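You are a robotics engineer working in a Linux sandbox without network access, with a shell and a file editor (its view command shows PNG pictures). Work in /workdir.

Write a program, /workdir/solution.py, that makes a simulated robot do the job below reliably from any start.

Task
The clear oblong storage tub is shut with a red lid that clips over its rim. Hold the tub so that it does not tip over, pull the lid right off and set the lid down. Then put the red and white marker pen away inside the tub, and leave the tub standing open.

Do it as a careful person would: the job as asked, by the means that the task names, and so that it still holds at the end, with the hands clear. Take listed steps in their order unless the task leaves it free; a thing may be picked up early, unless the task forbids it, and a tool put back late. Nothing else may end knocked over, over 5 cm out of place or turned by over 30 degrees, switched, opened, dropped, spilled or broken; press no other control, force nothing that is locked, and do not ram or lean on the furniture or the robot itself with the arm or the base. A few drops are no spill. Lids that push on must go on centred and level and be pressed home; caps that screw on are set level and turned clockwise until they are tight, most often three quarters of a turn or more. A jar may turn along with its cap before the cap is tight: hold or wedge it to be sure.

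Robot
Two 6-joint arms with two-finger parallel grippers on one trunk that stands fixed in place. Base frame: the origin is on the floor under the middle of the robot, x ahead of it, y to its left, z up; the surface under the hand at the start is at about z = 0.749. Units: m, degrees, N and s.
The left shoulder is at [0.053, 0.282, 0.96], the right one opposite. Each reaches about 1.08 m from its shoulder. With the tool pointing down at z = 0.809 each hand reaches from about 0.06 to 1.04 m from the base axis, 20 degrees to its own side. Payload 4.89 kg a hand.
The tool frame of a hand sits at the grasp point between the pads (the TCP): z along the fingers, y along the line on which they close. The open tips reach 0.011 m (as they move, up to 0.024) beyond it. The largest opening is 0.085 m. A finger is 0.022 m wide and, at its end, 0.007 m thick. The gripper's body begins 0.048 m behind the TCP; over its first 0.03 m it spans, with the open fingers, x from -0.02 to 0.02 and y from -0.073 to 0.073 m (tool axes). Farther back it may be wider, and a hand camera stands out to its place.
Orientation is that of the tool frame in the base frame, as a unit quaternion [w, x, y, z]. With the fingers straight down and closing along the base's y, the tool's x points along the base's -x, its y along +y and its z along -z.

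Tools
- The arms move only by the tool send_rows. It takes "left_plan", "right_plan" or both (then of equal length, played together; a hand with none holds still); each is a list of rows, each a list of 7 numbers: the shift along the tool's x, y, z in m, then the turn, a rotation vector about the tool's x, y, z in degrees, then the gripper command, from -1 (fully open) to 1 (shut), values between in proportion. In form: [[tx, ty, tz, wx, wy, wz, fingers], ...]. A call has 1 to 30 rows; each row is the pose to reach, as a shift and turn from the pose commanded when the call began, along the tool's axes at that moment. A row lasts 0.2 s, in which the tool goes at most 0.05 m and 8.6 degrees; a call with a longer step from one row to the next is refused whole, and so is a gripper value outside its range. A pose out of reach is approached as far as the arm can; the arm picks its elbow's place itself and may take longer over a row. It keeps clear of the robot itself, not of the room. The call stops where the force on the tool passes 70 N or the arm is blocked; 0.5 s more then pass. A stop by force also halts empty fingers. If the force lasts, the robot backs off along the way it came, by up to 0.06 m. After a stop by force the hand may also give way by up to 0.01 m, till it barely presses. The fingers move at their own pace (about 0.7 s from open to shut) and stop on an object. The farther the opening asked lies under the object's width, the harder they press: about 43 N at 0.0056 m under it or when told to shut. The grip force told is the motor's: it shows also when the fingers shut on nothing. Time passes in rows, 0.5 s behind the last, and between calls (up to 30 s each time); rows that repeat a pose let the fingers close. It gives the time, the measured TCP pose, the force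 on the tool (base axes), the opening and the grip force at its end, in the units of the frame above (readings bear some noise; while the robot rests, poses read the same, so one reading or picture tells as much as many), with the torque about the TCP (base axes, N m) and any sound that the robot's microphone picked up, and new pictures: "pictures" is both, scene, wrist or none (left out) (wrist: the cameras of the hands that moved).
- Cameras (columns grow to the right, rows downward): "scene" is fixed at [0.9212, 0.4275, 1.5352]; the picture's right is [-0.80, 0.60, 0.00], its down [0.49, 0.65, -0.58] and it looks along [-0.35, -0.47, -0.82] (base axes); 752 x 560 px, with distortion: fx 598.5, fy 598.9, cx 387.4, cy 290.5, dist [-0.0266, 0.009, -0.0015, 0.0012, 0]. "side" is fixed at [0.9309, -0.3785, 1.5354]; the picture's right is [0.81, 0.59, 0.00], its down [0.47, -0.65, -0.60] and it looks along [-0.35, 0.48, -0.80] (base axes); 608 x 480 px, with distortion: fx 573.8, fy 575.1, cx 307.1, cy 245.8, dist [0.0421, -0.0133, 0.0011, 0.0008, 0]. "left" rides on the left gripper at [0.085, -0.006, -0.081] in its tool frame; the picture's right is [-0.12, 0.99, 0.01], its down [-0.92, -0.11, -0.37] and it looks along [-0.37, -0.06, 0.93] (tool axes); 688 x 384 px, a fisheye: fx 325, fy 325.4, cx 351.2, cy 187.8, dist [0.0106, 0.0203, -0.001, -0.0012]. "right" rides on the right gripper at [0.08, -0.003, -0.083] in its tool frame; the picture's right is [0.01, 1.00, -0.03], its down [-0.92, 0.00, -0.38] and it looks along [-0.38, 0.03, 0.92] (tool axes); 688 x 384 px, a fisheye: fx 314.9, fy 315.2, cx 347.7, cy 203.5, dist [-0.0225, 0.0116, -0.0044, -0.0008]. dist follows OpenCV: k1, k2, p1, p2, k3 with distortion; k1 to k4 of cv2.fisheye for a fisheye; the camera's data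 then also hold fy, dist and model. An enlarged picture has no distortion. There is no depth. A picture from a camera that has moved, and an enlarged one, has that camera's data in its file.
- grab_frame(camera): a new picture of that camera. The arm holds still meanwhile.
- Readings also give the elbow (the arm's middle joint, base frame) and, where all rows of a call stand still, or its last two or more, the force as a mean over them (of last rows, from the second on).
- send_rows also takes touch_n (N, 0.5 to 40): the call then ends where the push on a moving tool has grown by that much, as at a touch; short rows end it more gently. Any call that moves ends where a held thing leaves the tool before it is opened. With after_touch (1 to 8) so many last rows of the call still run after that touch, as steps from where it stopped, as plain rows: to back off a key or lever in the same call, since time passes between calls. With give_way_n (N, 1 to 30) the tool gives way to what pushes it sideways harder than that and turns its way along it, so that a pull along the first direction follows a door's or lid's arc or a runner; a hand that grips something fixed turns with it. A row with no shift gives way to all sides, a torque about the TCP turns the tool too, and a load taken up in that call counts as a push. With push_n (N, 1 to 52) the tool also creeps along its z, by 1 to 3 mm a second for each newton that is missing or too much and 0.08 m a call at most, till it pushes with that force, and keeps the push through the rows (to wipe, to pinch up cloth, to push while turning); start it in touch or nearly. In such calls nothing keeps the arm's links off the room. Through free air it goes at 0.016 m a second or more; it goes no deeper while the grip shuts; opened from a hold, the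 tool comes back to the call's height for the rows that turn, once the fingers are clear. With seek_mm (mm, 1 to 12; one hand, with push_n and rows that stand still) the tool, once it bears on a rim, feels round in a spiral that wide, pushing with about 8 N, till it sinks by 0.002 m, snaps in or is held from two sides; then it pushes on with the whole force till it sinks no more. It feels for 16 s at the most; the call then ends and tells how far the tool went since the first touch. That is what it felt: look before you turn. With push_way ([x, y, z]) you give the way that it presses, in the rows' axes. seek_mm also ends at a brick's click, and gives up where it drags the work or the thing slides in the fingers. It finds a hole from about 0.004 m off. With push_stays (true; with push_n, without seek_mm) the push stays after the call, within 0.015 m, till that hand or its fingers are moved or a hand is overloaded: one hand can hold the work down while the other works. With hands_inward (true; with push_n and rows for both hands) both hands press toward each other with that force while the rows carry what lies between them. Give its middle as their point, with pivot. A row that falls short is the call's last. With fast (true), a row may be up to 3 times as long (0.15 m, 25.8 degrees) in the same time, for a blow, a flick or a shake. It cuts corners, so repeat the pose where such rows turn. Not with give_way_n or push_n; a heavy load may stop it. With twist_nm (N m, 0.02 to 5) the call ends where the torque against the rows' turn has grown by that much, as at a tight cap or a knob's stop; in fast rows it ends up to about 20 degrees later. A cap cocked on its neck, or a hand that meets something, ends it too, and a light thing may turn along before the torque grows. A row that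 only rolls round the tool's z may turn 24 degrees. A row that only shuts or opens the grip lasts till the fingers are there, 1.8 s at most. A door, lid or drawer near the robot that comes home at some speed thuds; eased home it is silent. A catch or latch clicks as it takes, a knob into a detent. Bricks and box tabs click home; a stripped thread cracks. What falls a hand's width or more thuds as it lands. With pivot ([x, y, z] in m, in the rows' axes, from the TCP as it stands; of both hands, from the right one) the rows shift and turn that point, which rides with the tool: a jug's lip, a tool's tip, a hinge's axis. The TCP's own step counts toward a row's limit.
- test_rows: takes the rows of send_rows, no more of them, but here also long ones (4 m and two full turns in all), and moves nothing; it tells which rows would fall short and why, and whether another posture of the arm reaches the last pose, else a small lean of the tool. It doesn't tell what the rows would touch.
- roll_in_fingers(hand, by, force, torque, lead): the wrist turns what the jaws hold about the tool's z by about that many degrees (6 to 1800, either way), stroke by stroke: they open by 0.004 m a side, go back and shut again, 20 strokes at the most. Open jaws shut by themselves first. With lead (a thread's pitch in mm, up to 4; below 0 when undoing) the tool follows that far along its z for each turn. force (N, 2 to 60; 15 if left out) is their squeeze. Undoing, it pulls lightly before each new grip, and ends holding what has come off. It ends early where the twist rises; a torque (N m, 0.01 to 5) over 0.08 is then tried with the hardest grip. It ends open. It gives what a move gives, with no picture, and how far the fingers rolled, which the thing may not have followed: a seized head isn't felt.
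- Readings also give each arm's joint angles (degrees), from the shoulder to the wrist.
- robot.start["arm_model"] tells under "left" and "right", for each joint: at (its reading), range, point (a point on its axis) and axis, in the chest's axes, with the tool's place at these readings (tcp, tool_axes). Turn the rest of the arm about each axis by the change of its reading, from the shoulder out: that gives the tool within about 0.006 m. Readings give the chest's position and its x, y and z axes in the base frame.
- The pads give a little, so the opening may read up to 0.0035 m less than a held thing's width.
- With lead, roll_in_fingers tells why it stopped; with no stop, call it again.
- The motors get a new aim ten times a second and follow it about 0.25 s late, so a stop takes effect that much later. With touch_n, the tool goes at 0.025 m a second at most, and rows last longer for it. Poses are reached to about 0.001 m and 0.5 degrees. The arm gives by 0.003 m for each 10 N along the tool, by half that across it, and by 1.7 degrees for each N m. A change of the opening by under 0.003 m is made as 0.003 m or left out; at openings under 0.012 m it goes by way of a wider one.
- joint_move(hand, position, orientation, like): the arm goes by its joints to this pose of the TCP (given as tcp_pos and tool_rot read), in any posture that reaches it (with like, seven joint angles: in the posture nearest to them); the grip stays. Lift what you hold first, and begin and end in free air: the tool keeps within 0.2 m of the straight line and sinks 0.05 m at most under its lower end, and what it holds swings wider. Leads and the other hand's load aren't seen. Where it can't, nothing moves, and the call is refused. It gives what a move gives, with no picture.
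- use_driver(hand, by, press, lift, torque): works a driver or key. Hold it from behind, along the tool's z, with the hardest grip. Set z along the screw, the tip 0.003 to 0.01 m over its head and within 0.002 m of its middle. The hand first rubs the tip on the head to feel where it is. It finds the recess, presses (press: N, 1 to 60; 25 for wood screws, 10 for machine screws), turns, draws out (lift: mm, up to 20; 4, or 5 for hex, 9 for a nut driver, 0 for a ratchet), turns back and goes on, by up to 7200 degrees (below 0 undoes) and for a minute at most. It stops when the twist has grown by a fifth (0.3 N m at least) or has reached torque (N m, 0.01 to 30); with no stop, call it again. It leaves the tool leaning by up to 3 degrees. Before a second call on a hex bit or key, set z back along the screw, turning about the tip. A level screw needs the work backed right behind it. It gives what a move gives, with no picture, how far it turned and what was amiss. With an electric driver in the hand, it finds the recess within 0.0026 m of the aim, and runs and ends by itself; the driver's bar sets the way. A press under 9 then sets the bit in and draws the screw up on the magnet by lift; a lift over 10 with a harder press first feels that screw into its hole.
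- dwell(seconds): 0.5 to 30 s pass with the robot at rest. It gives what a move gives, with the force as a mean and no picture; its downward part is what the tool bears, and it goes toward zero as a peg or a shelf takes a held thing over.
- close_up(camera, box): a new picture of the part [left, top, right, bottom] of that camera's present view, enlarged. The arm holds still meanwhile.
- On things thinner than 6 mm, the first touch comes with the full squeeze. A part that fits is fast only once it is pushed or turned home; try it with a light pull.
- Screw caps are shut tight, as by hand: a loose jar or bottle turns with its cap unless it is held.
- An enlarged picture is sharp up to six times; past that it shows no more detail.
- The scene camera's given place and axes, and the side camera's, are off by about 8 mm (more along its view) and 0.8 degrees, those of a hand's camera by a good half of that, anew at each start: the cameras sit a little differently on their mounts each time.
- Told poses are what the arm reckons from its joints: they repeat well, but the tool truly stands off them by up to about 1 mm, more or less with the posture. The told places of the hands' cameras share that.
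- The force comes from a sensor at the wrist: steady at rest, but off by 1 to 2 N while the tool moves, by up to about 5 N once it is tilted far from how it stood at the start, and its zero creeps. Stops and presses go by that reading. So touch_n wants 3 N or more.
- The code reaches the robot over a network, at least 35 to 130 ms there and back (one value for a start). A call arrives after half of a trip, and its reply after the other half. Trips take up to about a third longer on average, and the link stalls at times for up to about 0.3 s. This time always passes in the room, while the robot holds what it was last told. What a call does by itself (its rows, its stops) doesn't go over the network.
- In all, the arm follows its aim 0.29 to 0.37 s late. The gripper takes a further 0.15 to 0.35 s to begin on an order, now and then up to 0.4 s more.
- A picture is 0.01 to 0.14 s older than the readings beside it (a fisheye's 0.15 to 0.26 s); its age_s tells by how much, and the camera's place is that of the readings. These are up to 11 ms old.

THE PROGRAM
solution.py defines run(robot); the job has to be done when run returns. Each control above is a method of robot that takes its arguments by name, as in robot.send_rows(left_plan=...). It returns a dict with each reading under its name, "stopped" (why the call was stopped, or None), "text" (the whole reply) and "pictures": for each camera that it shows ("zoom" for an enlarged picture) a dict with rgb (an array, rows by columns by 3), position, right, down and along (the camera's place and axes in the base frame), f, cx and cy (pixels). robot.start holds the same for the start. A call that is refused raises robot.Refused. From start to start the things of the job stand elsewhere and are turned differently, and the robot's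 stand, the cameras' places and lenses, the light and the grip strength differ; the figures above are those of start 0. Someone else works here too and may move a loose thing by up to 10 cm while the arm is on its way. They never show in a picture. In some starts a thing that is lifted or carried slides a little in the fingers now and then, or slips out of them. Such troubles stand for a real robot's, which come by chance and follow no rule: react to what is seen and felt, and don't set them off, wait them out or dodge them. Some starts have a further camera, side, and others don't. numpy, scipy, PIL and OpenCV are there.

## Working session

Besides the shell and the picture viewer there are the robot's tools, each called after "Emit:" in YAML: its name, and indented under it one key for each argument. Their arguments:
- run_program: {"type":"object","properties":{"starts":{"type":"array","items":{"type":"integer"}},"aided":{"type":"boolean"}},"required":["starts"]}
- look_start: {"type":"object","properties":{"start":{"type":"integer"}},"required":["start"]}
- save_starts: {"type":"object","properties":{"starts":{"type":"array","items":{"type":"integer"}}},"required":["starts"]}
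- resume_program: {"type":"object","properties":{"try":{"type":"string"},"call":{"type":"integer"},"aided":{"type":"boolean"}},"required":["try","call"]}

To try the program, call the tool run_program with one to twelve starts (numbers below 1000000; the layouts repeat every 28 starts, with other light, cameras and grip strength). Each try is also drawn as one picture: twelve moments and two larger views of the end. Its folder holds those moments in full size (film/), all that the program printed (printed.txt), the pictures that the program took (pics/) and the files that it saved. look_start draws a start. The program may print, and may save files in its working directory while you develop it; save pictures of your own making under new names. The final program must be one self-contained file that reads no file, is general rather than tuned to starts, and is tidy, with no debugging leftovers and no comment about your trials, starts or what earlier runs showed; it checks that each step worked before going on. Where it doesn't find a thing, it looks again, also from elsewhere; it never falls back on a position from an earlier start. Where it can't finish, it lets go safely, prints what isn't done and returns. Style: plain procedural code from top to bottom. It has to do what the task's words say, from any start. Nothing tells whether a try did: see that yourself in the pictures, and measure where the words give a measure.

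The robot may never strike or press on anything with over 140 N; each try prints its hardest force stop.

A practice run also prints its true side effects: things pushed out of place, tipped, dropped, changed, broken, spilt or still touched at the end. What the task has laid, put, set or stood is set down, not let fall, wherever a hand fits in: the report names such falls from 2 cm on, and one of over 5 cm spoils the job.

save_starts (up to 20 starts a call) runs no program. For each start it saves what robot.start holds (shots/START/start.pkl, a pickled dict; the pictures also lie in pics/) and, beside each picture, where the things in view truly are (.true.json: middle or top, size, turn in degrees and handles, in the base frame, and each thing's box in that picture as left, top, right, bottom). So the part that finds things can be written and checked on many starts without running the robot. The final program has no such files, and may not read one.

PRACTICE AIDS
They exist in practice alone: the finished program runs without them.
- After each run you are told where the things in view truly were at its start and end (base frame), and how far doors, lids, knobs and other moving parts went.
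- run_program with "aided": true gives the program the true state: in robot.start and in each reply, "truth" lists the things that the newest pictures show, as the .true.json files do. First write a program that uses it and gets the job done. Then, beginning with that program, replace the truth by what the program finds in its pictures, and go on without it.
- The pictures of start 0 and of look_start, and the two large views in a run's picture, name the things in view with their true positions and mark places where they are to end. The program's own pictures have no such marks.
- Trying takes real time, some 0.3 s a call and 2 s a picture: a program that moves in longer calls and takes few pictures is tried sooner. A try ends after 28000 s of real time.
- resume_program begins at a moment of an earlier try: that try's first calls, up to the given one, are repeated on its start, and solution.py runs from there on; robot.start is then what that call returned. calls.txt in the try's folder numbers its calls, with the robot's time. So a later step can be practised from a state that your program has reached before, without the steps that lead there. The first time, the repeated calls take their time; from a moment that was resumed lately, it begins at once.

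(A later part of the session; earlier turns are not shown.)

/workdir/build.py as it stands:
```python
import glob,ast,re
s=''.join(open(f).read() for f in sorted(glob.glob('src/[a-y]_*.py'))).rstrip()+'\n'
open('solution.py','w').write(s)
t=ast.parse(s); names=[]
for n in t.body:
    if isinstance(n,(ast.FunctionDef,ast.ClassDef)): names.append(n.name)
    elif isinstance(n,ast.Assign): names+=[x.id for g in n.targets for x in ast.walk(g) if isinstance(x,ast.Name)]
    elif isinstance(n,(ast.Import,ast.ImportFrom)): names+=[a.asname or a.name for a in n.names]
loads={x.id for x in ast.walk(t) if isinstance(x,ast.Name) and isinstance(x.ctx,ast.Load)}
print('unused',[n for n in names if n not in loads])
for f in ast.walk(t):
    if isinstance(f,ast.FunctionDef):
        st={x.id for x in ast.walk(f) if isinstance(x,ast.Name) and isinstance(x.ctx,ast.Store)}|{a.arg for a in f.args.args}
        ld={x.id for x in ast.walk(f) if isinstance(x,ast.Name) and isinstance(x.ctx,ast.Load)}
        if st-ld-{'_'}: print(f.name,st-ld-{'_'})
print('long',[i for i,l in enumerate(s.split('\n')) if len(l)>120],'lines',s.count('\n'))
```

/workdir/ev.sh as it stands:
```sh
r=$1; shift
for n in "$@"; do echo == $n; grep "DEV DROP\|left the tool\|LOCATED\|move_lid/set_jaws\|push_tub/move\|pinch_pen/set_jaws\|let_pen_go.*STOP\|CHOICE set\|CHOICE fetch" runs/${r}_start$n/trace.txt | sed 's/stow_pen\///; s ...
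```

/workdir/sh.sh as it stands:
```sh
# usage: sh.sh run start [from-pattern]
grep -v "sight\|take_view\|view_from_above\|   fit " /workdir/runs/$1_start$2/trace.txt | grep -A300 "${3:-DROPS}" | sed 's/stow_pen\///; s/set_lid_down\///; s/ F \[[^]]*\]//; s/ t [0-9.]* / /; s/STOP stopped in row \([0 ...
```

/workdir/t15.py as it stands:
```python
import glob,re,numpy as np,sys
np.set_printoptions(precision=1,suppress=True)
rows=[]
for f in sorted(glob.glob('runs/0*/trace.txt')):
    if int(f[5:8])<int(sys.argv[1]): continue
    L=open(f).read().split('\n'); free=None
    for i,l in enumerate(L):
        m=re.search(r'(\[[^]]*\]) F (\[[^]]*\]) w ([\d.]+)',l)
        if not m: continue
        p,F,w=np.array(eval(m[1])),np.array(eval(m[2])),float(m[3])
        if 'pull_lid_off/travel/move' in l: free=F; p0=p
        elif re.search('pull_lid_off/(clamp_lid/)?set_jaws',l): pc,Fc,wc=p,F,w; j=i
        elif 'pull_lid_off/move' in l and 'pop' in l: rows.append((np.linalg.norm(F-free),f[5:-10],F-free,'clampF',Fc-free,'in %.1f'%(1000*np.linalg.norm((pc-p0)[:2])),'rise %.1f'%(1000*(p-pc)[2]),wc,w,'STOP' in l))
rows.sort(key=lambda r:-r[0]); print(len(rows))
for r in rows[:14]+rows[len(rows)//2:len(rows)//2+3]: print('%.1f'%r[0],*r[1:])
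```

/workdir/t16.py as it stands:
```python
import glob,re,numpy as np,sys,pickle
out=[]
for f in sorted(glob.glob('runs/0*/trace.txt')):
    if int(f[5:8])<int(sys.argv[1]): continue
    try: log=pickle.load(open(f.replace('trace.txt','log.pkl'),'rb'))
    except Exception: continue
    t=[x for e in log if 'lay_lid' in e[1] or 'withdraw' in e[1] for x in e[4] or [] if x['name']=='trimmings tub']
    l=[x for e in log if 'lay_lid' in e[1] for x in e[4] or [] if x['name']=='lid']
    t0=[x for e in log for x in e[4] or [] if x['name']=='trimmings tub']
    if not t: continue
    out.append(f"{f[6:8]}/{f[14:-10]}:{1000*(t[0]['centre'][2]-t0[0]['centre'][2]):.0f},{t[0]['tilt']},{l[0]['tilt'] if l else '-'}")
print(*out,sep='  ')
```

Emit:
run_program:
  starts: [19,47,79,44]
  aided: true

```text
start 19: the program ran to its end; ended at 165 s after 88 calls; force stops 0; side effects: none; picture: runs/047_start19/film.png
truly, at the start (base frame, m): trimmings tub middle [0.874, 0.037, 0.77], turned -52.0 degrees; marker pen middle [0.761, -0.053, 0.749], turned 148.0 degrees; small spray bottle trigger middle [0.721, -0.278, 0.92], turned to -0.0 degrees (shut 0.0, open 20.0); small spray bottle middle [0.732, -0.306, 0.852], turned -70.0 degrees; hand vacuum power button middle [0.513, -0.57, 0.892], slid to -0.0 (shut 0.0, open 0.002); hand vacuum middle [0.569, -0.512, 0.816], turned -134.0 degrees; lid middle [0.874, 0.037, 0.799], turned -52.0 degrees; box lid middle [0.87, -0.249, 0.836], turned -110.0 degrees; gift box middle [0.87, -0.249, 0.788], turned -110.0 degrees; kitchen scale tare button middle [0.751, -0.523, 0.759], slid to -0.0 (shut 0.0, open 0.002)
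truly, at the end (base frame, m): trimmings tub middle [0.877, 0.037, 0.77], turned -52.0 degrees; marker pen middle [0.878, 0.037, 0.753], turned 128.0 degrees; hand vacuum power button middle [0.513, -0.57, 0.892], slid to -0.0 (shut 0.0, open 0.002); hand vacuum middle [0.569, -0.512, 0.816], turned -134.0 degrees; small spray bottle trigger middle [0.721, -0.278, 0.92], turned to -0.0 degrees (shut 0.0, open 20.0)
truly, parts that move: small spray bottle trigger turns from 0 (shut) to 20 (open) degrees: -0 at the start, -0 to -0 on the way, -0 at the end; hand vacuum power button slides from 0 (shut) to 2 (open) mm: -0 at the start, -0 to -0 on the way, -0 at the end; kitchen scale tare button slides from 0 (shut) to 2 (open) mm: -0 at the start, -0 to -0 on the way, -0 at the end; top pedestal drawer slides from 0 (shut) to 455 (open) mm: 0 at the start, 0 to 0 on the way, 0 at the end
The lid lies on the table, and the pen is inside the open tub.

start 47: the program ran to its end; ended at 160 s after 84 calls; force stops 0; side effects: none; picture: runs/047_start47/film.png
truly, at the start (base frame, m): trimmings tub middle [0.874, 0.037, 0.77], turned -52.0 degrees; marker pen middle [0.761, -0.053, 0.749], turned 148.0 degrees; small spray bottle trigger middle [0.721, -0.278, 0.92], turned to -0.0 degrees (shut 0.0, open 20.0); small spray bottle middle [0.732, -0.306, 0.852], turned -70.0 degrees; box lid middle [0.87, -0.249, 0.836], turned -110.0 degrees; hand vacuum power button middle [0.513, -0.57, 0.892], slid to -0.0 (shut 0.0, open 0.002); hand vacuum middle [0.569, -0.512, 0.816], turned -134.0 degrees; kitchen scale tare button middle [0.751, -0.523, 0.759], slid to -0.0 (shut 0.0, open 0.002); gift box middle [0.87, -0.249, 0.788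], turned -110.0 degrees; lid middle [0.874, 0.037, 0.799], turned -52.0 degrees; ink pad lid middle [0.678, -0.618, 0.756], turned to -0.0 degrees (shut 0.0, open 178.0); ink pad middle [0.68, -0.62, 0.747], turned -141.0 degrees; kitchen scale middle [0.845, -0.561, 0.749], turned -145.0 degrees; sequin dish middle [0.953, -0.427, 0.763], turned -138.0 degrees; light green pom-pom middle [0.995, -0.316, 0.753], turned -112.0 degrees; light green pom-pom middle [0.999, -0.326, 0.753], turned -112.0 degrees
truly, at the end (base frame, m): trimmings tub middle [0.875, 0.038, 0.77], turned -51.0 degrees; marker pen middle [0.877, 0.039, 0.753], turned 129.0 degrees; hand vacuum power button middle [0.513, -0.57, 0.892], slid to -0.0 (shut 0.0, open 0.002); hand vacuum middle [0.569, -0.512, 0.816], turned -134.0 degrees; small spray bottle trigger middle [0.721, -0.278, 0.92], turned to -0.0 degrees (shut 0.0, open 20.0)
truly, parts that move: small spray bottle trigger turns from 0 (shut) to 20 (open) degrees: -0 at the start, -0 to -0 on the way, -0 at the end; hand vacuum power button slides from 0 (shut) to 2 (open) mm: -0 at the start, -0 to -0 on the way, -0 at the end; kitchen scale tare button slides from 0 (shut) to 2 (open) mm: -0 at the start, -0 to -0 on the way, -0 at the end; ink pad lid turns from 0 (shut) to 178 (open) degrees: -0 at the start, -0 to -0 on the way, -0 at the end; top pedestal drawer slides from 0 (shut) to 455 (open) mm: 0 at the start, 0 to 0 on the way, 0 at the end
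The lid lies on the table, and the pen is inside the open tub.

start 79: the program ran to its end; ended at 165 s after 88 calls; force stops 0; side effects: none; picture: runs/047_start79/film.png
truly, at the start (base frame, m): trimmings tub middle [0.527, 0.623, 0.779], turned 9.0 degrees; marker pen middle [0.552, 0.303, 0.757], turned -14.0 degrees; lid middle [0.527, 0.623, 0.808], turned 9.0 degrees; small spray bottle trigger middle [0.68, 0.298, 0.929], turned to -0.0 degrees (shut 0.0, open 20.0); hand vacuum power button middle [0.725, -0.069, 0.9], slid to -0.0 (shut 0.0, open 0.002); hand vacuum middle [0.728, 0.011, 0.824], turned -92.0 degrees; box lid middle [0.746, 0.437, 0.841], turned -140.0 degrees; small spray bottle middle [0.7, 0.275, 0.861], turned -49.0 degrees; gift box middle [0.746, 0.437, 0.795], turned -140.0 degrees; gold sequin jar cap middle [0.796, 0.57, 0.822], turned -77.0 degrees; gold sequin jar middle [0.796, 0.57, 0.786], turned -77.0 degrees
truly, at the end (base frame, m): trimmings tub middle [0.527, 0.624, 0.779], turned 9.0 degrees; marker pen middle [0.529, 0.623, 0.761], turned 10.0 degrees; small spray bottle trigger middle [0.68, 0.298, 0.929], turned to -0.0 degrees (shut 0.0, open 20.0); small spray bottle middle [0.7, 0.275, 0.861], turned -49.0 degrees; box lid middle [0.746, 0.437, 0.841], turned -140.0 degrees; lid middle [0.54, 0.167, 0.762], turned -5.0 degrees
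truly, parts that move: small spray bottle trigger turns from 0 (shut) to 20 (open) degrees: -0 at the start, -0 to -0 on the way, -0 at the end; hand vacuum power button slides from 0 (shut) to 2 (open) mm: -0 at the start, -0 to -0 on the way, -0 at the end; top pedestal drawer slides from 0 (shut) to 455 (open) mm: 0 at the start, 0 to 0 on the way, 0 at the end; ink pad lid turns from 0 (shut) to 178 (open) degrees: -0 at the start, -0 to -0 on the way, -0 at the end; kitchen scale tare button slides from 0 (shut) to 2 (open) mm: -0 at the start, -0 to -0 on the way, -0 at the end
The lid lies on the table, and the pen is inside the open tub.

start 44: the program ran to its end; ended at 173 s after 85 calls; force stops 0; side effects: none; picture: runs/047_start44/film.png
truly, at the start (base frame, m): trimmings tub middle [0.874, 0.176, 0.784], turned -32.0 degrees; marker pen middle [0.794, 0.018, 0.762], turned 65.0 degrees; small spray bottle trigger middle [0.761, -0.182, 0.934], turned to -0.0 degrees (shut 0.0, open 20.0); hand vacuum power button middle [0.575, -0.433, 0.905], slid to -0.0 (shut 0.0, open 0.002); small spray bottle middle [0.79, -0.191, 0.866], turned -18.0 degrees; hand vacuum middle [0.645, -0.393, 0.829], turned -151.0 degrees; box lid middle [0.913, -0.092, 0.843], turned -169.0 degrees
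truly, at the end (base frame, m): trimmings tub middle [0.874, 0.175, 0.784], turned -32.0 degrees; marker pen middle [0.876, 0.177, 0.766], turned 148.0 degrees; hand vacuum power button middle [0.575, -0.433, 0.905], slid to -0.0 (shut 0.0, open 0.002); hand vacuum middle [0.645, -0.393, 0.829], turned -151.0 degrees
truly, parts that move: small spray bottle trigger turns from 0 (shut) to 20 (open) degrees: -0 at the start, -0 to -0 on the way, -0 at the end; hand vacuum power button slides from 0 (shut) to 2 (open) mm: -0 at the start, -0 to -0 on the way, -0 at the end; kitchen scale tare button slides from 0 (shut) to 2 (open) mm: -0 at the start, -0 to -0 on the way, -0 at the end; ink pad lid turns from 0 (shut) to 178 (open) degrees: -0 at the start, -0 to -0 on the way, -0 at the end; glue gun power key slides from 0 (shut) to 2 (open) mm: -0 at the start, -0 to -0 on the way, -0 at the end
The lid lies on the table, and the pen is inside the open tub.
```

```bash
cd /workdir && python t16.py 44; python t15.py 47; sh ev.sh 047 19 47 79 44; sh sh.sh 046 50 "stow_pen" | sed -n 1,40p
```

```text
44/19:4,3,10  44/43:4,3,11  44/44:4,4,11  44/47:5,4,11  44/50:7,6,11  44/79:4,5,12  45/50:5,5,11  46/50:5,4,10  47/19:1,1,14  47/44:3,3,11  47/47:5,3,12  47/79:4,3,11
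4
2.1 047_start19 [ 0.6  0.2 -2. ] clampF [-0.3 -0.2 -0.6] in 42.3 rise 59.6 0.0204 0.0204 False
1.2 047_start47 [ 0.2 -0.6 -1. ] clampF [-1.4 -0.3 -0.8] in 42.1 rise 59.2 0.0204 0.0204 False
0.7 047_start79 [ 0.4  0.  -0.6] clampF [0.4 0.9 3. ] in 44.2 rise 57.9 0.0203 0.0203 False
0.4 047_start44 [-0.1 -0.2 -0.3] clampF [-0.2 -0.4 -0.4] in 41.6 rise 58.9 0.0205 0.0205 False
0.7 047_start79 [ 0.4  0.  -0.6] clampF [0.4 0.9 3. ] in 44.2 rise 57.9 0.0203 0.0203 False
0.4 047_start44 [-0.1 -0.2 -0.3] clampF [-0.2 -0.4 -0.4] in 41.6 rise 58.9 0.0205 0.0205 False
== 19
     CHOICE set the lid down [0.3, 0.12, -45.0] room 0.020 0.7s
     pen [0.761, -0.053, 0.749] 148.0 tilt 0 z [0.74, 0.758]
70 pinch_pen/set_jaws l [0.7585, -0.0537, 0.7664] w 0.0168  
74 put_pen_in/let_pen_go/move l [0.875, 0.038, 0.7779] w 0.0168 TOUCH 22
     pen [0.878, 0.037, 0.753] 128.0 tilt 0 z [0.744, 0.762]
== 47
     CHOICE set the lid down [0.3, 0.12, -45.0] room 0.020 0.7s
     pen [0.761, -0.053, 0.749] 148.0 tilt 0 z [0.74, 0.758]
66 pinch_pen/set_jaws l [0.7612, -0.0522, 0.766] w 0.0163  
70 put_pen_in/let_pen_go/move l [0.8756, 0.0394, 0.7796] w 0.0163 TOUCH 20
     pen [0.877, 0.039, 0.753] 129.0 tilt 0 z [0.744, 0.762]
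== 79
     CHOICE set the lid down [0.38, 0.12, 0.0] room 0.026 0.1s
     pen [0.552, 0.303, 0.757] -14.0 tilt 0 z [0.748, 0.766]
69 pinch_pen/set_jaws l [0.5533, 0.3044, 0.7724] w 0.0163  
74 put_pen_in/let_pen_go/move l [0.53, 0.6244, 0.7864] w 0.0163 TOUCH 20
     pen [0.529, 0.623, 0.761] 10.0 tilt 0 z [0.752, 0.77]
== 44
     CHOICE set the lid down [0.34, 0.12, -45.0] room 0.026 0.7s
     pen [0.794, 0.018, 0.762] 65.0 tilt 0 z [0.753, 0.771]
66 pinch_pen/set_jaws l [0.7916, 0.0184, 0.7798] w 0.0167  
71 put_pen_in/let_pen_go/move l [0.8747, 0.1753, 0.7918] w 0.0167 TOUCH 21
     pen [0.876, 0.177, 0.766] 148.0 tilt 0 z [0.757, 0.775]
84 advance_pen/pinch_pen/hover_over/swing_to l [0.7649, -0.086, 0.8991] w 0.0853  
86 advance_pen/pinch_pen/hover_over/travel/move l [0.803, -0.1271, 0.8083] w 0.0364  
     close [ 0.7422 -0.1322  0.7612] yaw -175.4 pitch 0.0 | true [0.827, -0.184, 0.762] -167.0 tilt 47 z [0.748, 0.776]
88 advance_pen/rise_open/move l [0.7656, -0.0847, 0.9017] w 0.0364  
89 advance_pen/rise_open/set_jaws l [0.7655, -0.0847, 0.9024] w 0.0853  
     LOCATED pen [ 0.8262 -0.1833  0.7605] yaw -166.4 pitch -0.1 tilt 0 | true [0.826, -0.182, 0.762] -167.0 tilt 36 z [0.749, 0.775]
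     CHOICE reach down to a loose thing ['left', 1.0, 20.0, 5.0, 0.0] room 0.019 0.3s
99 advance_pen/pinch_pen/hover_over/swing_to l [0.7403, -0.1083, 0.9008] w 0.0853  
101 advance_pen/pinch_pen/hover_over/travel/move l [0.8066, -0.1839, 0.8106] w 0.0364  
     close [ 0.8242 -0.1838  0.7612] yaw -166.4 pitch 0.0 | true [0.826, -0.182, 0.762] -167.0 tilt 36 z [0.749, 0.775]
103 advance_pen/pinch_pen/reach_down/move l [0.8182, -0.1839, 0.78] w 0.0364  
     close [ 0.8241 -0.1838  0.7612] yaw -166.8 pitch 0.0 | true [0.826, -0.182, 0.762] -167.0 tilt 36 z [0.749, 0.775]
105 advance_pen/pinch_pen/set_jaws l [0.8182, -0.1839, 0.7802] w 0.0167  
     CHOICE bring the pen to the tub [4.0, -1.0] room 0.021 0.0s
106 advance_pen/put_pen_in/move l [0.7458, -0.1032, 0.8183] w 0.0 STOP stopped in row 14 (left hand): the held thing left the tool; the commanded pose is now the mea
107 advance_pen/rise_open/move l [0.7453, -0.1032, 0.9022] w 0.0  
108 advance_pen/rise_open/set_jaws l [0.7454, -0.1032, 0.9021] w 0.0847  
     LOCATED pen [ 0.7464 -0.1135  0.7612] yaw -168.0 pitch -0.0 tilt 0 | true [0.747, -0.114, 0.762] -169.0 tilt 90 z [0.752, 0.773]
     CHOICE reach down to a loose thing ['left', -1.0, 10.0, 0.0, 0.0] room 0.017 1.2s
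118 advance_pen/pinch_pen/hover_over/swing_to l [0.7466, -0.1025, 0.898] w 0.0847  
120 advance_pen/pinch_pen/hover_over/travel/move l [0.7546, -0.112, 0.8077] w 0.036  
     close [ 0.7473 -0.1133  0.7612] yaw -168.0 pitch 0.0 | true [0.747, -0.114, 0.762] -169.0 tilt 90 z [0.752, 0.773]
122 advance_pen/pinch_pen/reach_down/move l [0.7501, -0.1128, 0.7777] w 0.036  
     close [ 0.7482 -0.1134  0.7612] yaw -168.4 pitch 0.0 | true [0.747, -0.114, 0.762] -169.0 tilt 90 z [0.752, 0.773]
124 advance_pen/pinch_pen/set_jaws l [0.7501, -0.1128, 0.7782] w 0.0163  
     CHOICE bring the pen to the tub [16.0, -1.0] room 0.062 0.0s
125 advance_pen/put_pen_in/move l [0.8526, -0.0304, 0.8306] w 0.0163  
126 advance_pen/put_pen_in/move l [0.9735, 0.0493, 0.8789] w 0.0163  
     close [0.978  0.0444 0.8631] yaw -50.4 pitch 16.1 | true [0.978, 0.044, 0.864] -50.0 tilt 90 z [0.832, 0.897]
128 advance_pen/put_pen_in/move l [0.9731, 0.0508, 0.8211] w 0.0163  
129 advance_pen/put_pen_in/let_pen_go/move l [0.9733, 0.051, 0.8021] w 0.0163 TOUCH 14
130 advance_pen/put_pen_in/let_pen_go/move l [0.9732, 0.0511, 0.8039] w 0.0231  
131 advance_pen/rise_open/move l [0.9475, 0.0794, 0.9022] w 0.0231  
132 advance_pen/rise_open/set_jaws l [0.9475, 0.0793, 0.9022] w 0.0847  
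     LOCATED pen [0.978  0.0445 0.7649] yaw -49.6 pitch 1.6 tilt 2 | true [0.978, 0.046, 0.766] -50.0 tilt 90 z [0.756, 0.777]
142 rest/swing_to l [0.3895, 0.4202, 1.1001] w 0.0847  
```

```bash
cd /workdir && python build.py && cmp solution.py v4.py && wc -l solution.py && grep -n "truth\|_tr(\|open(" solution.py | head
```

```text
unused ['run']
long [] lines 1313
1313 solution.py
1016:def rise_open(job, hand):
1061:    rise_open(job, hand)
1116:    rise_open(job, hand)
1251:    rise_open(job, hand)
```

Emit:
run_program:
  starts: [112,113,114,115,116,117,118,119,120,121,122,123]

```text
start 112: the program ran to its end; ended at 208 s after 100 calls; force stops 0; side effects: none; picture: runs/048_start112/film.png
truly, at the start (base frame, m): trimmings tub middle [0.837, 0.156, 0.779], turned -57.0 degrees; marker pen middle [0.714, -0.175, 0.758], turned 31.0 degrees; small spray bottle trigger middle [0.765, -0.249, 0.929], turned to -0.0 degrees (shut 0.0, open 20.0); hand vacuum power button middle [0.529, -0.51, 0.901], slid to -0.0 (shut 0.0, open 0.002); small spray bottle middle [0.789, -0.268, 0.861], turned -39.0 degrees; hand vacuum middle [0.568, -0.439, 0.825], turned -119.0 degrees; lid middle [0.837, 0.156, 0.808], turned -57.0 degrees
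truly, at the end (base frame, m): trimmings tub middle [0.838, 0.156, 0.779], turned -56.0 degrees; marker pen middle [0.84, 0.155, 0.762], turned 124.0 degrees; hand vacuum power button middle [0.529, -0.51, 0.901], slid to -0.0 (shut 0.0, open 0.002); hand vacuum middle [0.568, -0.439, 0.825], turned -119.0 degrees; small spray bottle trigger middle [0.765, -0.249, 0.929], turned to -0.0 degrees (shut 0.0, open 20.0)
truly, parts that move: small spray bottle trigger turns from 0 (shut) to 20 (open) degrees: -0 at the start, -0 to -0 on the way, -0 at the end; hand vacuum power button slides from 0 (shut) to 2 (open) mm: -0 at the start, -0 to -0 on the way, -0 at the end; kitchen scale tare button slides from 0 (shut) to 2 (open) mm: -0 at the start, -0 to -0 on the way, -0 at the end; top pedestal drawer slides from 0 (shut) to 455 (open) mm: 0 at the start, 0 to 0 on the way, 0 at the end
The lid lies on the table, and the pen is inside the open tub.

start 113: the program ran to its end; ended at 204 s after 101 calls; force stops 0; side effects: none; picture: runs/048_start113/film.png
truly, at the start (base frame, m): trimmings tub middle [0.865, 0.086, 0.785], turned -35.0 degrees; marker pen middle [0.646, -0.158, 0.764], turned -141.0 degrees; small spray bottle trigger middle [0.82, -0.333, 0.935], turned to -0.0 degrees (shut 0.0, open 20.0); small spray bottle middle [0.85, -0.334, 0.867], turned -2.0 degrees; hand vacuum power button middle [0.545, -0.561, 0.907], slid to -0.0 (shut 0.0, open 0.002); hand vacuum middle [0.603, -0.507, 0.831], turned -137.0 degrees; box lid middle [0.895, -0.181, 0.851], turned -137.0 degrees; kitchen scale tare button middle [0.79, -0.49, 0.774], slid to -0.0 (shut 0.0, open 0.002); gift box middle [0.895, -0.181, 0.803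], turned -137.0 degrees; kitchen scale middle [0.888, -0.519, 0.764], turned -139.0 degrees
truly, at the end (base frame, m): trimmings tub middle [0.866, 0.086, 0.785], turned -35.0 degrees; marker pen middle [0.867, 0.084, 0.768], turned -35.0 degrees; hand vacuum power button middle [0.545, -0.561, 0.907], slid to -0.0 (shut 0.0, open 0.002); lid middle [0.509, -0.324, 0.768], turned -136.0 degrees; hand vacuum middle [0.603, -0.507, 0.831], turned -137.0 degrees
truly, parts that move: small spray bottle trigger turns from 0 (shut) to 20 (open) degrees: -0 at the start, -0 to -0 on the way, -0 at the end; hand vacuum power button slides from 0 (shut) to 2 (open) mm: -0 at the start, -0 to -0 on the way, -0 at the end; kitchen scale tare button slides from 0 (shut) to 2 (open) mm: -0 at the start, -0 to -0 on the way, -0 at the end; top pedestal drawer slides from 0 (shut) to 455 (open) mm: 0 at the start, 0 to 0 on the way, 0 at the end
The lid lies on the table, and the pen is inside the open tub.

start 114: the program ran to its end; ended at 168 s after 83 calls; force stops 0; side effects: none; picture: runs/048_start114/film.png
truly, at the start (base frame, m): trimmings tub middle [0.863, 0.267, 0.786], turned -57.0 degrees; marker pen middle [0.773, 0.077, 0.765], turned -112.0 degrees; small spray bottle trigger middle [0.819, -0.095, 0.936], turned to -0.0 degrees (shut 0.0, open 20.0); small spray bottle middle [0.84, -0.118, 0.868], turned -47.0 degrees; hand vacuum power button middle [0.635, -0.431, 0.908], slid to -0.0 (shut 0.0, open 0.002); hand vacuum middle [0.685, -0.369, 0.832], turned -129.0 degrees; lid middle [0.863, 0.267, 0.815], turned -57.0 degrees
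truly, at the end (base frame, m): trimmings tub middle [0.862, 0.267, 0.786], turned -57.0 degrees; marker pen middle [0.861, 0.267, 0.769], turned -57.0 degrees; hand vacuum power button middle [0.635, -0.431, 0.908], slid to -0.0 (shut 0.0, open 0.002); hand vacuum middle [0.685, -0.369, 0.832], turned -129.0 degrees
truly, parts that move: small spray bottle trigger turns from 0 (shut) to 20 (open) degrees: -0 at the start, -0 to -0 on the way, -0 at the end; hand vacuum power button slides from 0 (shut) to 2 (open) mm: -0 at the start, -0 to -0 on the way, -0 at the end; kitchen scale tare button slides from 0 (shut) to 2 (open) mm: -0 at the start, -0 to -0 on the way, -0 at the end; top pedestal drawer slides from 0 (shut) to 455 (open) mm: 0 at the start, 0 to 0 on the way, 0 at the end
The lid lies on the table, and the pen is inside the open tub.

start 115: the program ran to its end; ended at 202 s after 105 calls; force stops 0; side effects: none; picture: runs/048_start115/film.png
truly, at the start (base frame, m): trimmings tub middle [0.817, 0.216, 0.787], turned -47.0 degrees; marker pen middle [0.529, -0.155, 0.766], turned -80.0 degrees; small spray bottle trigger middle [0.805, -0.169, 0.937], turned to -0.0 degrees (shut 0.0, open 20.0); hand vacuum power button middle [0.55, -0.4, 0.909], slid to -0.0 (shut 0.0, open 0.002); lid middle [0.817, 0.216, 0.816], turned -47.0 degrees; small spray bottle middle [0.82, -0.196, 0.869], turned -62.0 degrees; hand vacuum middle [0.62, -0.36, 0.833], turned -150.0 degrees; box lid middle [0.867, -0.059, 0.851], turned -140.0 degrees; gift box middle [0.867, -0.059, 0.804], turned -140.0 degrees
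truly, at the end (base frame, m): trimmings tub middle [0.818, 0.217, 0.787], turned -47.0 degrees; marker pen middle [0.821, 0.218, 0.769], turned 133.0 degrees; hand vacuum power button middle [0.55, -0.4, 0.909], slid to -0.0 (shut 0.0, open 0.002); hand vacuum middle [0.62, -0.36, 0.833], turned -150.0 degrees
truly, parts that move: small spray bottle trigger turns from 0 (shut) to 20 (open) degrees: -0 at the start, -0 to -0 on the way, -0 at the end; hand vacuum power button slides from 0 (shut) to 2 (open) mm: -0 at the start, -0 to -0 on the way, -0 at the end; kitchen scale tare button slides from 0 (shut) to 2 (open) mm: -0 at the start, -0 to -0 on the way, -0 at the end; ink pad lid turns from 0 (shut) to 178 (open) degrees: -0 at the start, -0 to -0 on the way, -0 at the end; top pedestal drawer slides from 0 (shut) to 455 (open) mm: 0 at the start, 0 to 0 on the way, 0 at the end
The lid lies on the table, and the pen is inside the open tub.

start 116: the program ran to its end; ended at 175 s after 85 calls; force stops 0; side effects: none; picture: runs/048_start116/film.png
truly, at the start (base frame, m): trimmings tub middle [0.873, 0.081, 0.779], turned -50.0 degrees; marker pen middle [0.754, -0.098, 0.758], turned 5.0 degrees; small spray bottle trigger middle [0.721, -0.29, 0.929], turned to -0.0 degrees (shut 0.0, open 20.0); small spray bottle middle [0.742, -0.312, 0.861], turned -46.0 degrees; lid middle [0.873, 0.081, 0.808], turned -50.0 degrees; hand vacuum power button middle [0.512, -0.552, 0.901], slid to -0.0 (shut 0.0, open 0.002); box lid middle [0.881, -0.229, 0.842], turned -118.0 degrees
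truly, at the end (base frame, m): trimmings tub middle [0.873, 0.081, 0.779], turned -50.0 degrees; marker pen middle [0.872, 0.08, 0.762], turned 129.0 degrees; hand vacuum power button middle [0.512, -0.552, 0.901], slid to -0.0 (shut 0.0, open 0.002); hand vacuum middle [0.582, -0.513, 0.825], turned -151.0 degrees; small spray bottle trigger middle [0.721, -0.29, 0.929], turned to -0.0 degrees (shut 0.0, open 20.0)
truly, parts that move: small spray bottle trigger turns from 0 (shut) to 20 (open) degrees: -0 at the start, -0 to -0 on the way, -0 at the end; hand vacuum power button slides from 0 (shut) to 2 (open) mm: -0 at the start, -0 to -0 on the way, -0 at the end; kitchen scale tare button slides from 0 (shut) to 2 (open) mm: -0 at the start, -0 to -0 on the way, -0 at the end; ink pad lid turns from 0 (shut) to 178 (open) degrees: -0 at the start, -0 to -0 on the way, -0 at the end; top pedestal drawer slides from 0 (shut) to 455 (open) mm: 0 at the start, 0 to 0 on the way, 0 at the end
The lid lies on the table, and the pen is inside the open tub.

start 117: the program ran to its end; ended at 173 s after 84 calls; force stops 0; side effects: none; picture: runs/048_start117/film.png
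truly, at the start (base frame, m): trimmings tub middle [0.851, 0.104, 0.776], turned -55.0 degrees; marker pen middle [0.639, -0.099, 0.755], turned -84.0 degrees; small spray bottle trigger middle [0.779, -0.252, 0.926], turned to -0.0 degrees (shut 0.0, open 20.0); small spray bottle middle [0.777, -0.282, 0.858], turned -92.0 degrees; box lid middle [0.879, -0.185, 0.839], turned -127.0 degrees; hand vacuum power button middle [0.542, -0.55, 0.898], slid to -0.0 (shut 0.0, open 0.002); gift box middle [0.879, -0.185, 0.792], turned -127.0 degrees; hand vacuum middle [0.598, -0.493, 0.822], turned -134.0 degrees; kitchen scale tare button middle [0.78, -0.473, 0.765], slid to -0.0 (shut 0.0, open 0.002); ink pad lid middle [0.709, -0.575, 0.761], turned to -0.0 degrees (shut 0.0, open 178.0); ink pad middle [0.711, -0.577, 0.753], turned -130.0 degrees; kitchen scale middle [0.878, -0.5, 0.755], turned -138.0 degrees; gold sequin jar cap middle [0.989, -0.117, 0.819], turned -90.0 degrees; sequin dish middle [0.991, -0.388, 0.769], turned -132.0 degrees; light green pom-pom middle [1.008, -0.25, 0.758], turned -103.0 degrees; light green pom-pom middle [1.007, -0.24, 0.758], turned -103.0 degrees
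truly, at the end (base frame, m): trimmings tub middle [0.852, 0.104, 0.776], turned -55.0 degrees; marker pen middle [0.846, 0.101, 0.758], turned -54.0 degrees; hand vacuum power button middle [0.542, -0.55, 0.898], slid to -0.0 (shut 0.0, open 0.002); hand vacuum middle [0.598, -0.493, 0.822], turned -134.0 degrees; lid middle [0.551, -0.273, 0.759], turned -119.0 degrees
truly, parts that move: small spray bottle trigger turns from 0 (shut) to 20 (open) degrees: -0 at the start, -0 to -0 on the way, -0 at the end; hand vacuum power button slides from 0 (shut) to 2 (open) mm: -0 at the start, -0 to -0 on the way, -0 at the end; kitchen scale tare button slides from 0 (shut) to 2 (open) mm: -0 at the start, -0 to -0 on the way, -0 at the end; ink pad lid turns from 0 (shut) to 178 (open) degrees: -0 at the start, -0 to -0 on the way, -0 at the end; top pedestal drawer slides from 0 (shut) to 455 (open) mm: 0 at the start, 0 to 0 on the way, 0 at the end
The lid lies on the table, and the pen is inside the open tub.

start 118: the program ran to its end; ended at 172 s after 89 calls; force stops 0; side effects: none; picture: runs/048_start118/film.png
truly, at the start (base frame, m): trimmings tub middle [0.81, 0.124, 0.778], turned -59.0 degrees; marker pen middle [0.545, -0.082, 0.757], turned -164.0 degrees; small spray bottle trigger middle [0.7, -0.276, 0.928], turned to -0.0 degrees (shut 0.0, open 20.0); small spray bottle middle [0.695, -0.306, 0.86], turned -101.0 degrees; box lid middle [0.848, -0.209, 0.843], turned -122.0 degrees; gift box middle [0.848, -0.209, 0.795], turned -122.0 degrees; lid middle [0.81, 0.124, 0.807], turned -59.0 degrees; hand vacuum power button middle [0.512, -0.524, 0.9], slid to -0.0 (shut 0.0, open 0.002); hand vacuum middle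 [0.544, -0.45, 0.823], turned -113.0 degrees; kitchen scale tare button middle [0.74, -0.452, 0.767], slid to -0.0 (shut 0.0, open 0.002); gold sequin jar cap middle [0.942, -0.099, 0.821], turned -171.0 degrees; gold sequin jar middle [0.942, -0.099, 0.786], turned -171.0 degrees; sequin dish middle [0.941, -0.358, 0.771], turned -135.0 degrees; kitchen scale middle [0.838, -0.481, 0.757], turned -139.0 degrees
truly, at the end (base frame, m): trimmings tub middle [0.809, 0.123, 0.778], turned -59.0 degrees; marker pen middle [0.812, 0.122, 0.761], turned 121.0 degrees; hand vacuum power button middle [0.512, -0.524, 0.9], slid to -0.0 (shut 0.0, open 0.002); hand vacuum middle [0.544, -0.45, 0.823], turned -113.0 degrees; small spray bottle trigger middle [0.7, -0.276, 0.928], turned to -0.0 degrees (shut 0.0, open 20.0); lid middle [0.509, -0.254, 0.761], turned -121.0 degrees; small spray bottle middle [0.695, -0.306, 0.86], turned -101.0 degrees
truly, parts that move: small spray bottle trigger turns from 0 (shut) to 20 (open) degrees: -0 at the start, -0 to -0 on the way, -0 at the end; hand vacuum power button slides from 0 (shut) to 2 (open) mm: -0 at the start, -0 to -0 on the way, -0 at the end; kitchen scale tare button slides from 0 (shut) to 2 (open) mm: -0 at the start, -0 to -0 on the way, -0 at the end; top pedestal drawer slides from 0 (shut) to 455 (open) mm: 0 at the start, 0 to 0 on the way, 0 at the end; ink pad lid turns from 0 (shut) to 178 (open) degrees: -0 at the start, -0 to -0 on the way, -0 at the end; glue gun power key slides from 0 (shut) to 2 (open) mm: -0 at the start, -0 to -0 on the way, -0 at the end
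The lid lies on the table, and the pen is inside the open tub.

start 119: the program ran to its end; ended at 168 s after 84 calls; force stops 0; side effects: none; picture: runs/048_start119/film.png
truly, at the start (base frame, m): trimmings tub middle [0.874, 0.157, 0.783], turned -25.0 degrees; marker pen middle [0.784, -0.026, 0.762], turned 140.0 degrees; small spray bottle trigger middle [0.809, -0.214, 0.933], turned to -0.0 degrees (shut 0.0, open 20.0); small spray bottle middle [0.83, -0.236, 0.866], turned -45.0 degrees; lid middle [0.874, 0.157, 0.813], turned -25.0 degrees; hand vacuum power button middle [0.634, -0.52, 0.905], slid to -0.0 (shut 0.0, open 0.002)
truly, at the end (base frame, m): trimmings tub middle [0.874, 0.158, 0.784], turned -24.0 degrees; marker pen middle [0.877, 0.159, 0.766], turned 156.0 degrees; hand vacuum power button middle [0.634, -0.52, 0.905], slid to -0.0 (shut 0.0, open 0.002); hand vacuum middle [0.668, -0.447, 0.829], turned -115.0 degrees
truly, parts that move: small spray bottle trigger turns from 0 (shut) to 20 (open) degrees: -0 at the start, -0 to -0 on the way, -0 at the end; hand vacuum power button slides from 0 (shut) to 2 (open) mm: -0 at the start, -0 to -0 on the way, -0 at the end; top pedestal drawer slides from 0 (shut) to 455 (open) mm: 0 at the start, 0 to 0 on the way, 0 at the end; glue gun trigger slides from 0 (shut) to 11 (open) mm: -0 at the start, -0 to -0 on the way, -0 at the end
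The lid lies on the table, and the pen is inside the open tub.

start 120: the program ran to its end; ended at 194 s after 99 calls; force stops 0; side effects: none; picture: runs/048_start120/film.png
truly, at the start (base frame, m): trimmings tub middle [0.849, 0.117, 0.79], turned -48.0 degrees; marker pen middle [0.729, -0.038, 0.769], turned -61.0 degrees; small spray bottle trigger middle [0.763, -0.276, 0.94], turned to -0.0 degrees (shut 0.0, open 20.0); small spray bottle middle [0.763, -0.306, 0.872], turned -89.0 degrees; box lid middle [0.902, -0.202, 0.85], turned -131.0 degrees; gift box middle [0.902, -0.202, 0.805], turned -131.0 degrees; hand vacuum power button middle [0.588, -0.542, 0.912], slid to -0.0 (shut 0.0, open 0.002); lid middle [0.849, 0.117, 0.819], turned -48.0 degrees; hand vacuum middle [0.607, -0.464, 0.835], turned -103.0 degrees
truly, at the end (base frame, m): trimmings tub middle [0.849, 0.115, 0.79], turned -48.0 degrees; marker pen middle [0.849, 0.112, 0.773], turned -48.0 degrees; hand vacuum power button middle [0.588, -0.542, 0.912], slid to -0.0 (shut 0.0, open 0.002); hand vacuum middle [0.607, -0.464, 0.835], turned -103.0 degrees; small spray bottle trigger middle [0.763, -0.276, 0.94], turned to -0.0 degrees (shut 0.0, open 20.0)
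truly, parts that move: small spray bottle trigger turns from 0 (shut) to 20 (open) degrees: -0 at the start, -0 to -0 on the way, -0 at the end; hand vacuum power button slides from 0 (shut) to 2 (open) mm: -0 at the start, -0 to -0 on the way, -0 at the end; kitchen scale tare button slides from 0 (shut) to 2 (open) mm: -0 at the start, -0 to -0 on the way, -0 at the end; top pedestal drawer slides from 0 (shut) to 455 (open) mm: 0 at the start, 0 to 0 on the way, 0 at the end; glue gun trigger slides from 0 (shut) to 11 (open) mm: -0 at the start, -0 to -0 on the way, -0 at the end
The lid lies on the table, and the pen is inside the open tub.

start 121: the program ran to its end; ended at 209 s after 100 calls; force stops 0; side effects: none; picture: runs/048_start121/film.png
truly, at the start (base frame, m): trimmings tub middle [0.572, 0.601, 0.771], turned -3.0 degrees; marker pen middle [0.584, 0.317, 0.75], turned -7.0 degrees; hand vacuum power button middle [0.729, -0.086, 0.893], slid to -0.0 (shut 0.0, open 0.002); lid middle [0.572, 0.601, 0.8], turned -3.0 degrees; small spray bottle trigger middle [0.73, 0.269, 0.921], turned to -0.0 degrees (shut 0.0, open 20.0); hand vacuum middle [0.709, -0.009, 0.817], turned -76.0 degrees; small spray bottle middle [0.755, 0.252, 0.853], turned -33.0 degrees; ball of twine middle [0.661, 0.83, 0.777], turned -49.0 degrees
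truly, at the end (base frame, m): trimmings tub middle [0.57, 0.6, 0.771], turned -3.0 degrees; marker pen middle [0.572, 0.6, 0.754], turned -3.0 degrees; small spray bottle trigger middle [0.73, 0.269, 0.921], turned to -0.0 degrees (shut 0.0, open 20.0)
truly, parts that move: hand vacuum power button slides from 0 (shut) to 2 (open) mm: -0 at the start, -0 to -0 on the way, -0 at the end; small spray bottle trigger turns from 0 (shut) to 20 (open) degrees: -0 at the start, -0 to -0 on the way, -0 at the end; top pedestal drawer slides from 0 (shut) to 455 (open) mm: 0 at the start, 0 to 0 on the way, 0 at the end; kitchen scale tare button slides from 0 (shut) to 2 (open) mm: -0 at the start, -0 to -0 on the way, -0 at the end; ink pad lid turns from 0 (shut) to 178 (open) degrees: -0 at the start, -0 to -0 on the way, -0 at the end
The lid lies on the table, and the pen is inside the open tub.

start 122: the program ran to its end; ended at 173 s after 86 calls; force stops 0; side effects: none; picture: runs/048_start122/film.png
truly, at the start (base frame, m): trimmings tub middle [0.868, 0.0, 0.786], turned -50.0 degrees; marker pen middle [0.663, -0.193, 0.765], turned 20.0 degrees; small spray bottle trigger middle [0.729, -0.354, 0.936], turned to -0.0 degrees (shut 0.0, open 20.0); small spray bottle middle [0.757, -0.366, 0.868], turned -22.0 degrees; box lid middle [0.856, -0.269, 0.854], turned -142.0 degrees; gift box middle [0.856, -0.269, 0.805], turned -142.0 degrees; hand vacuum power button middle [0.487, -0.6, 0.908], slid to -0.0 (shut 0.0, open 0.002); hand vacuum middle [0.559, -0.564, 0.831], turned -153.0 degrees; kitchen scale tare button middle [0.733, -0.574, 0.775], slid to -0.0 (shut 0.0, open 0.002); lid middle [0.868, 0.0, 0.815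], turned -50.0 degrees; gold sequin jar cap middle [1.004, -0.29, 0.829], turned -148.0 degrees; sequin dish middle [0.931, -0.485, 0.779], turned -174.0 degrees; gold sequin jar middle [1.004, -0.29, 0.794], turned -148.0 degrees
truly, at the end (base frame, m): trimmings tub middle [0.868, -0.001, 0.786], turned -50.0 degrees; marker pen middle [0.87, 0.0, 0.769], turned 130.0 degrees; hand vacuum power button middle [0.487, -0.6, 0.908], slid to -0.0 (shut 0.0, open 0.002); hand vacuum middle [0.559, -0.564, 0.831], turned -153.0 degrees; lid middle [0.525, -0.339, 0.769], turned -127.0 degrees; small spray bottle trigger middle [0.729, -0.354, 0.936], turned to -0.0 degrees (shut 0.0, open 20.0)
truly, parts that move: small spray bottle trigger turns from 0 (shut) to 20 (open) degrees: -0 at the start, -0 to -0 on the way, -0 at the end; hand vacuum power button slides from 0 (shut) to 2 (open) mm: -0 at the start, -0 to -0 on the way, -0 at the end; kitchen scale tare button slides from 0 (shut) to 2 (open) mm: -0 at the start, -0 to -0 on the way, -0 at the end; ink pad lid turns from 0 (shut) to 178 (open) degrees: -0 at the start, -0 to -0 on the way, -0 at the end; top pedestal drawer slides from 0 (shut) to 455 (open) mm: 0 at the start, 0 to 0 on the way, 0 at the end
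The lid lies on the table, and the pen is inside the open tub.

start 123: the program ran to its end; ended at 169 s after 84 calls; force stops 0; side effects: none; picture: runs/048_start123/film.png
truly, at the start (base frame, m): trimmings tub middle [0.828, 0.121, 0.788], turned -60.0 degrees; marker pen middle [0.584, -0.1, 0.766], turned 72.0 degrees; small spray bottle trigger middle [0.745, -0.229, 0.938], turned to -0.0 degrees (shut 0.0, open 20.0); small spray bottle middle [0.756, -0.258, 0.87], turned -69.0 degrees; box lid middle [0.874, -0.187, 0.855], turned -149.0 degrees; lid middle [0.828, 0.121, 0.817], turned -60.0 degrees; gift box middle [0.874, -0.187, 0.806], turned -149.0 degrees; hand vacuum power button middle [0.491, -0.521, 0.909], slid to -0.0 (shut 0.0, open 0.002)
truly, at the end (base frame, m): trimmings tub middle [0.829, 0.121, 0.788], turned -59.0 degrees; marker pen middle [0.831, 0.121, 0.77], turned 121.0 degrees; hand vacuum power button middle [0.491, -0.521, 0.909], slid to -0.0 (shut 0.0, open 0.002); hand vacuum middle [0.558, -0.477, 0.833], turned -147.0 degrees; lid middle [0.594, -0.295, 0.771], turned -135.0 degrees; small spray bottle trigger middle [0.745, -0.229, 0.938], turned to -0.0 degrees (shut 0.0, open 20.0)
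truly, parts that move: small spray bottle trigger turns from 0 (shut) to 20 (open) degrees: -0 at the start, -0 to -0 on the way, -0 at the end; hand vacuum power button slides from 0 (shut) to 2 (open) mm: -0 at the start, -0 to -0 on the way, -0 at the end; kitchen scale tare button slides from 0 (shut) to 2 (open) mm: -0 at the start, -0 to -0 on the way, -0 at the end; top pedestal drawer slides from 0 (shut) to 455 (open) mm: 0 at the start, 0 to 0 on the way, 0 at the end; ink pad lid turns from 0 (shut) to 178 (open) degrees: -0 at the start, -0 to -0 on the way, -0 at the end
The lid lies on the table, and the pen is inside the open tub.
```

```bash
cd /workdir && ls runs/048_start112 runs/048_start112/film && cat mont.py && python -c "
from PIL import Image
import glob
for f in sorted(glob.glob('runs/048_start112/film/*'))[-4:]+['runs/048_start112/film.png']: print(f,Image.open(f).size)"; head -5 runs/048_start112/calls.txt
```

```text
runs/048_start112:
calls.txt
film
film.png
pics
printed.txt
solution.py

runs/048_start112/film:
00_0s.png
01_8s.png
02_20s.png
03_41s.png
04_60s.png
05_74s.png
06_86s.png
07_103s.png
08_131s.png
09_160s.png
10_182s.png
11_208s.png
import sys,cv2,numpy as np
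out,cols,w=sys.argv[1],int(sys.argv[2]),int(sys.argv[3])
ims=[]
for f in sys.argv[4:]:
    i=cv2.imread(f); i=cv2.resize(i,(w,int(i.shape[0]*w/i.shape[1])),interpolation=cv2.INTER_AREA if w<i.shape[1] else cv2.INTER_CUBIC)
    cv2.putText(i,f.replace('runs/','').replace('pics/',''),(3,12),0,0.42,(0,255,0),1); ims.append(i)
h=max(i.shape[0] for i in ims)
ims=[np.pad(i,((0,h-i.shape[0]),(0,0),(0,0))) for i in ims]
while len(ims)%cols: ims.append(ims[0]*0)
cv2.imwrite(out,np.vstack([np.hstack(ims[k:k+cols]) for k in range(0,len(ims),cols)]))
runs/048_start112/film/08_131s.png (640, 400)
runs/048_start112/film/09_160s.png (640, 400)
runs/048_start112/film/10_182s.png (640, 400)
runs/048_start112/film/11_208s.png (640, 400)
runs/048_start112/film.png (1280, 1000)
1 0.1 s grab_frame
2 0.9 s grab_frame
3 1.9 s grab_frame
4 4.5 s joint_move
5 5.6 s dwell
```

View /workdir/runs/048_start112/film.png

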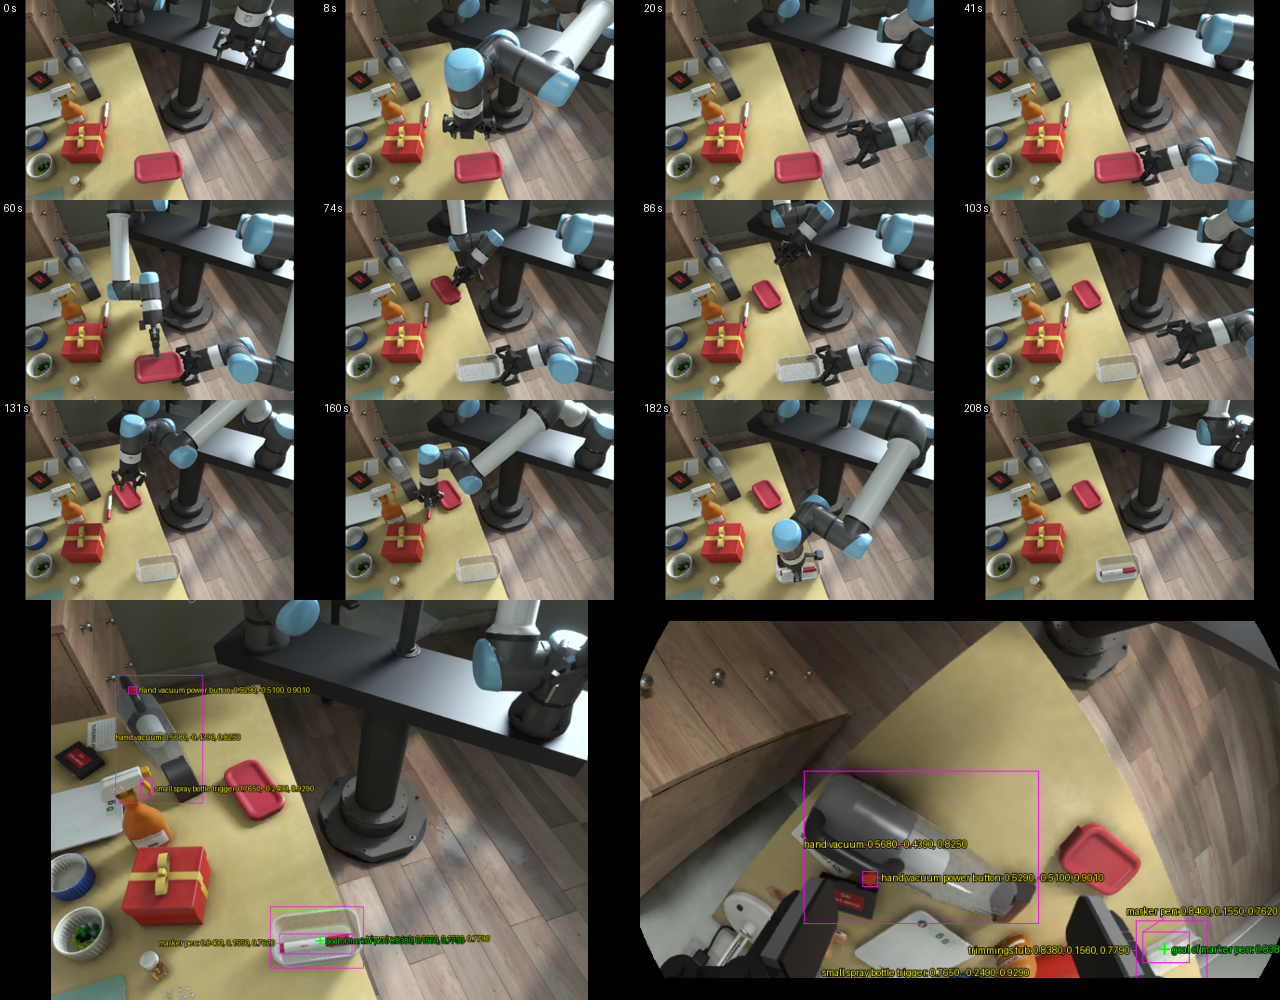

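```bash
cd /workdir && python mont.py m0.png 3 520 $(for n in $(seq 112 123); do ls runs/048_start$n/film/11_*; done)
```

```text
(no output)
```

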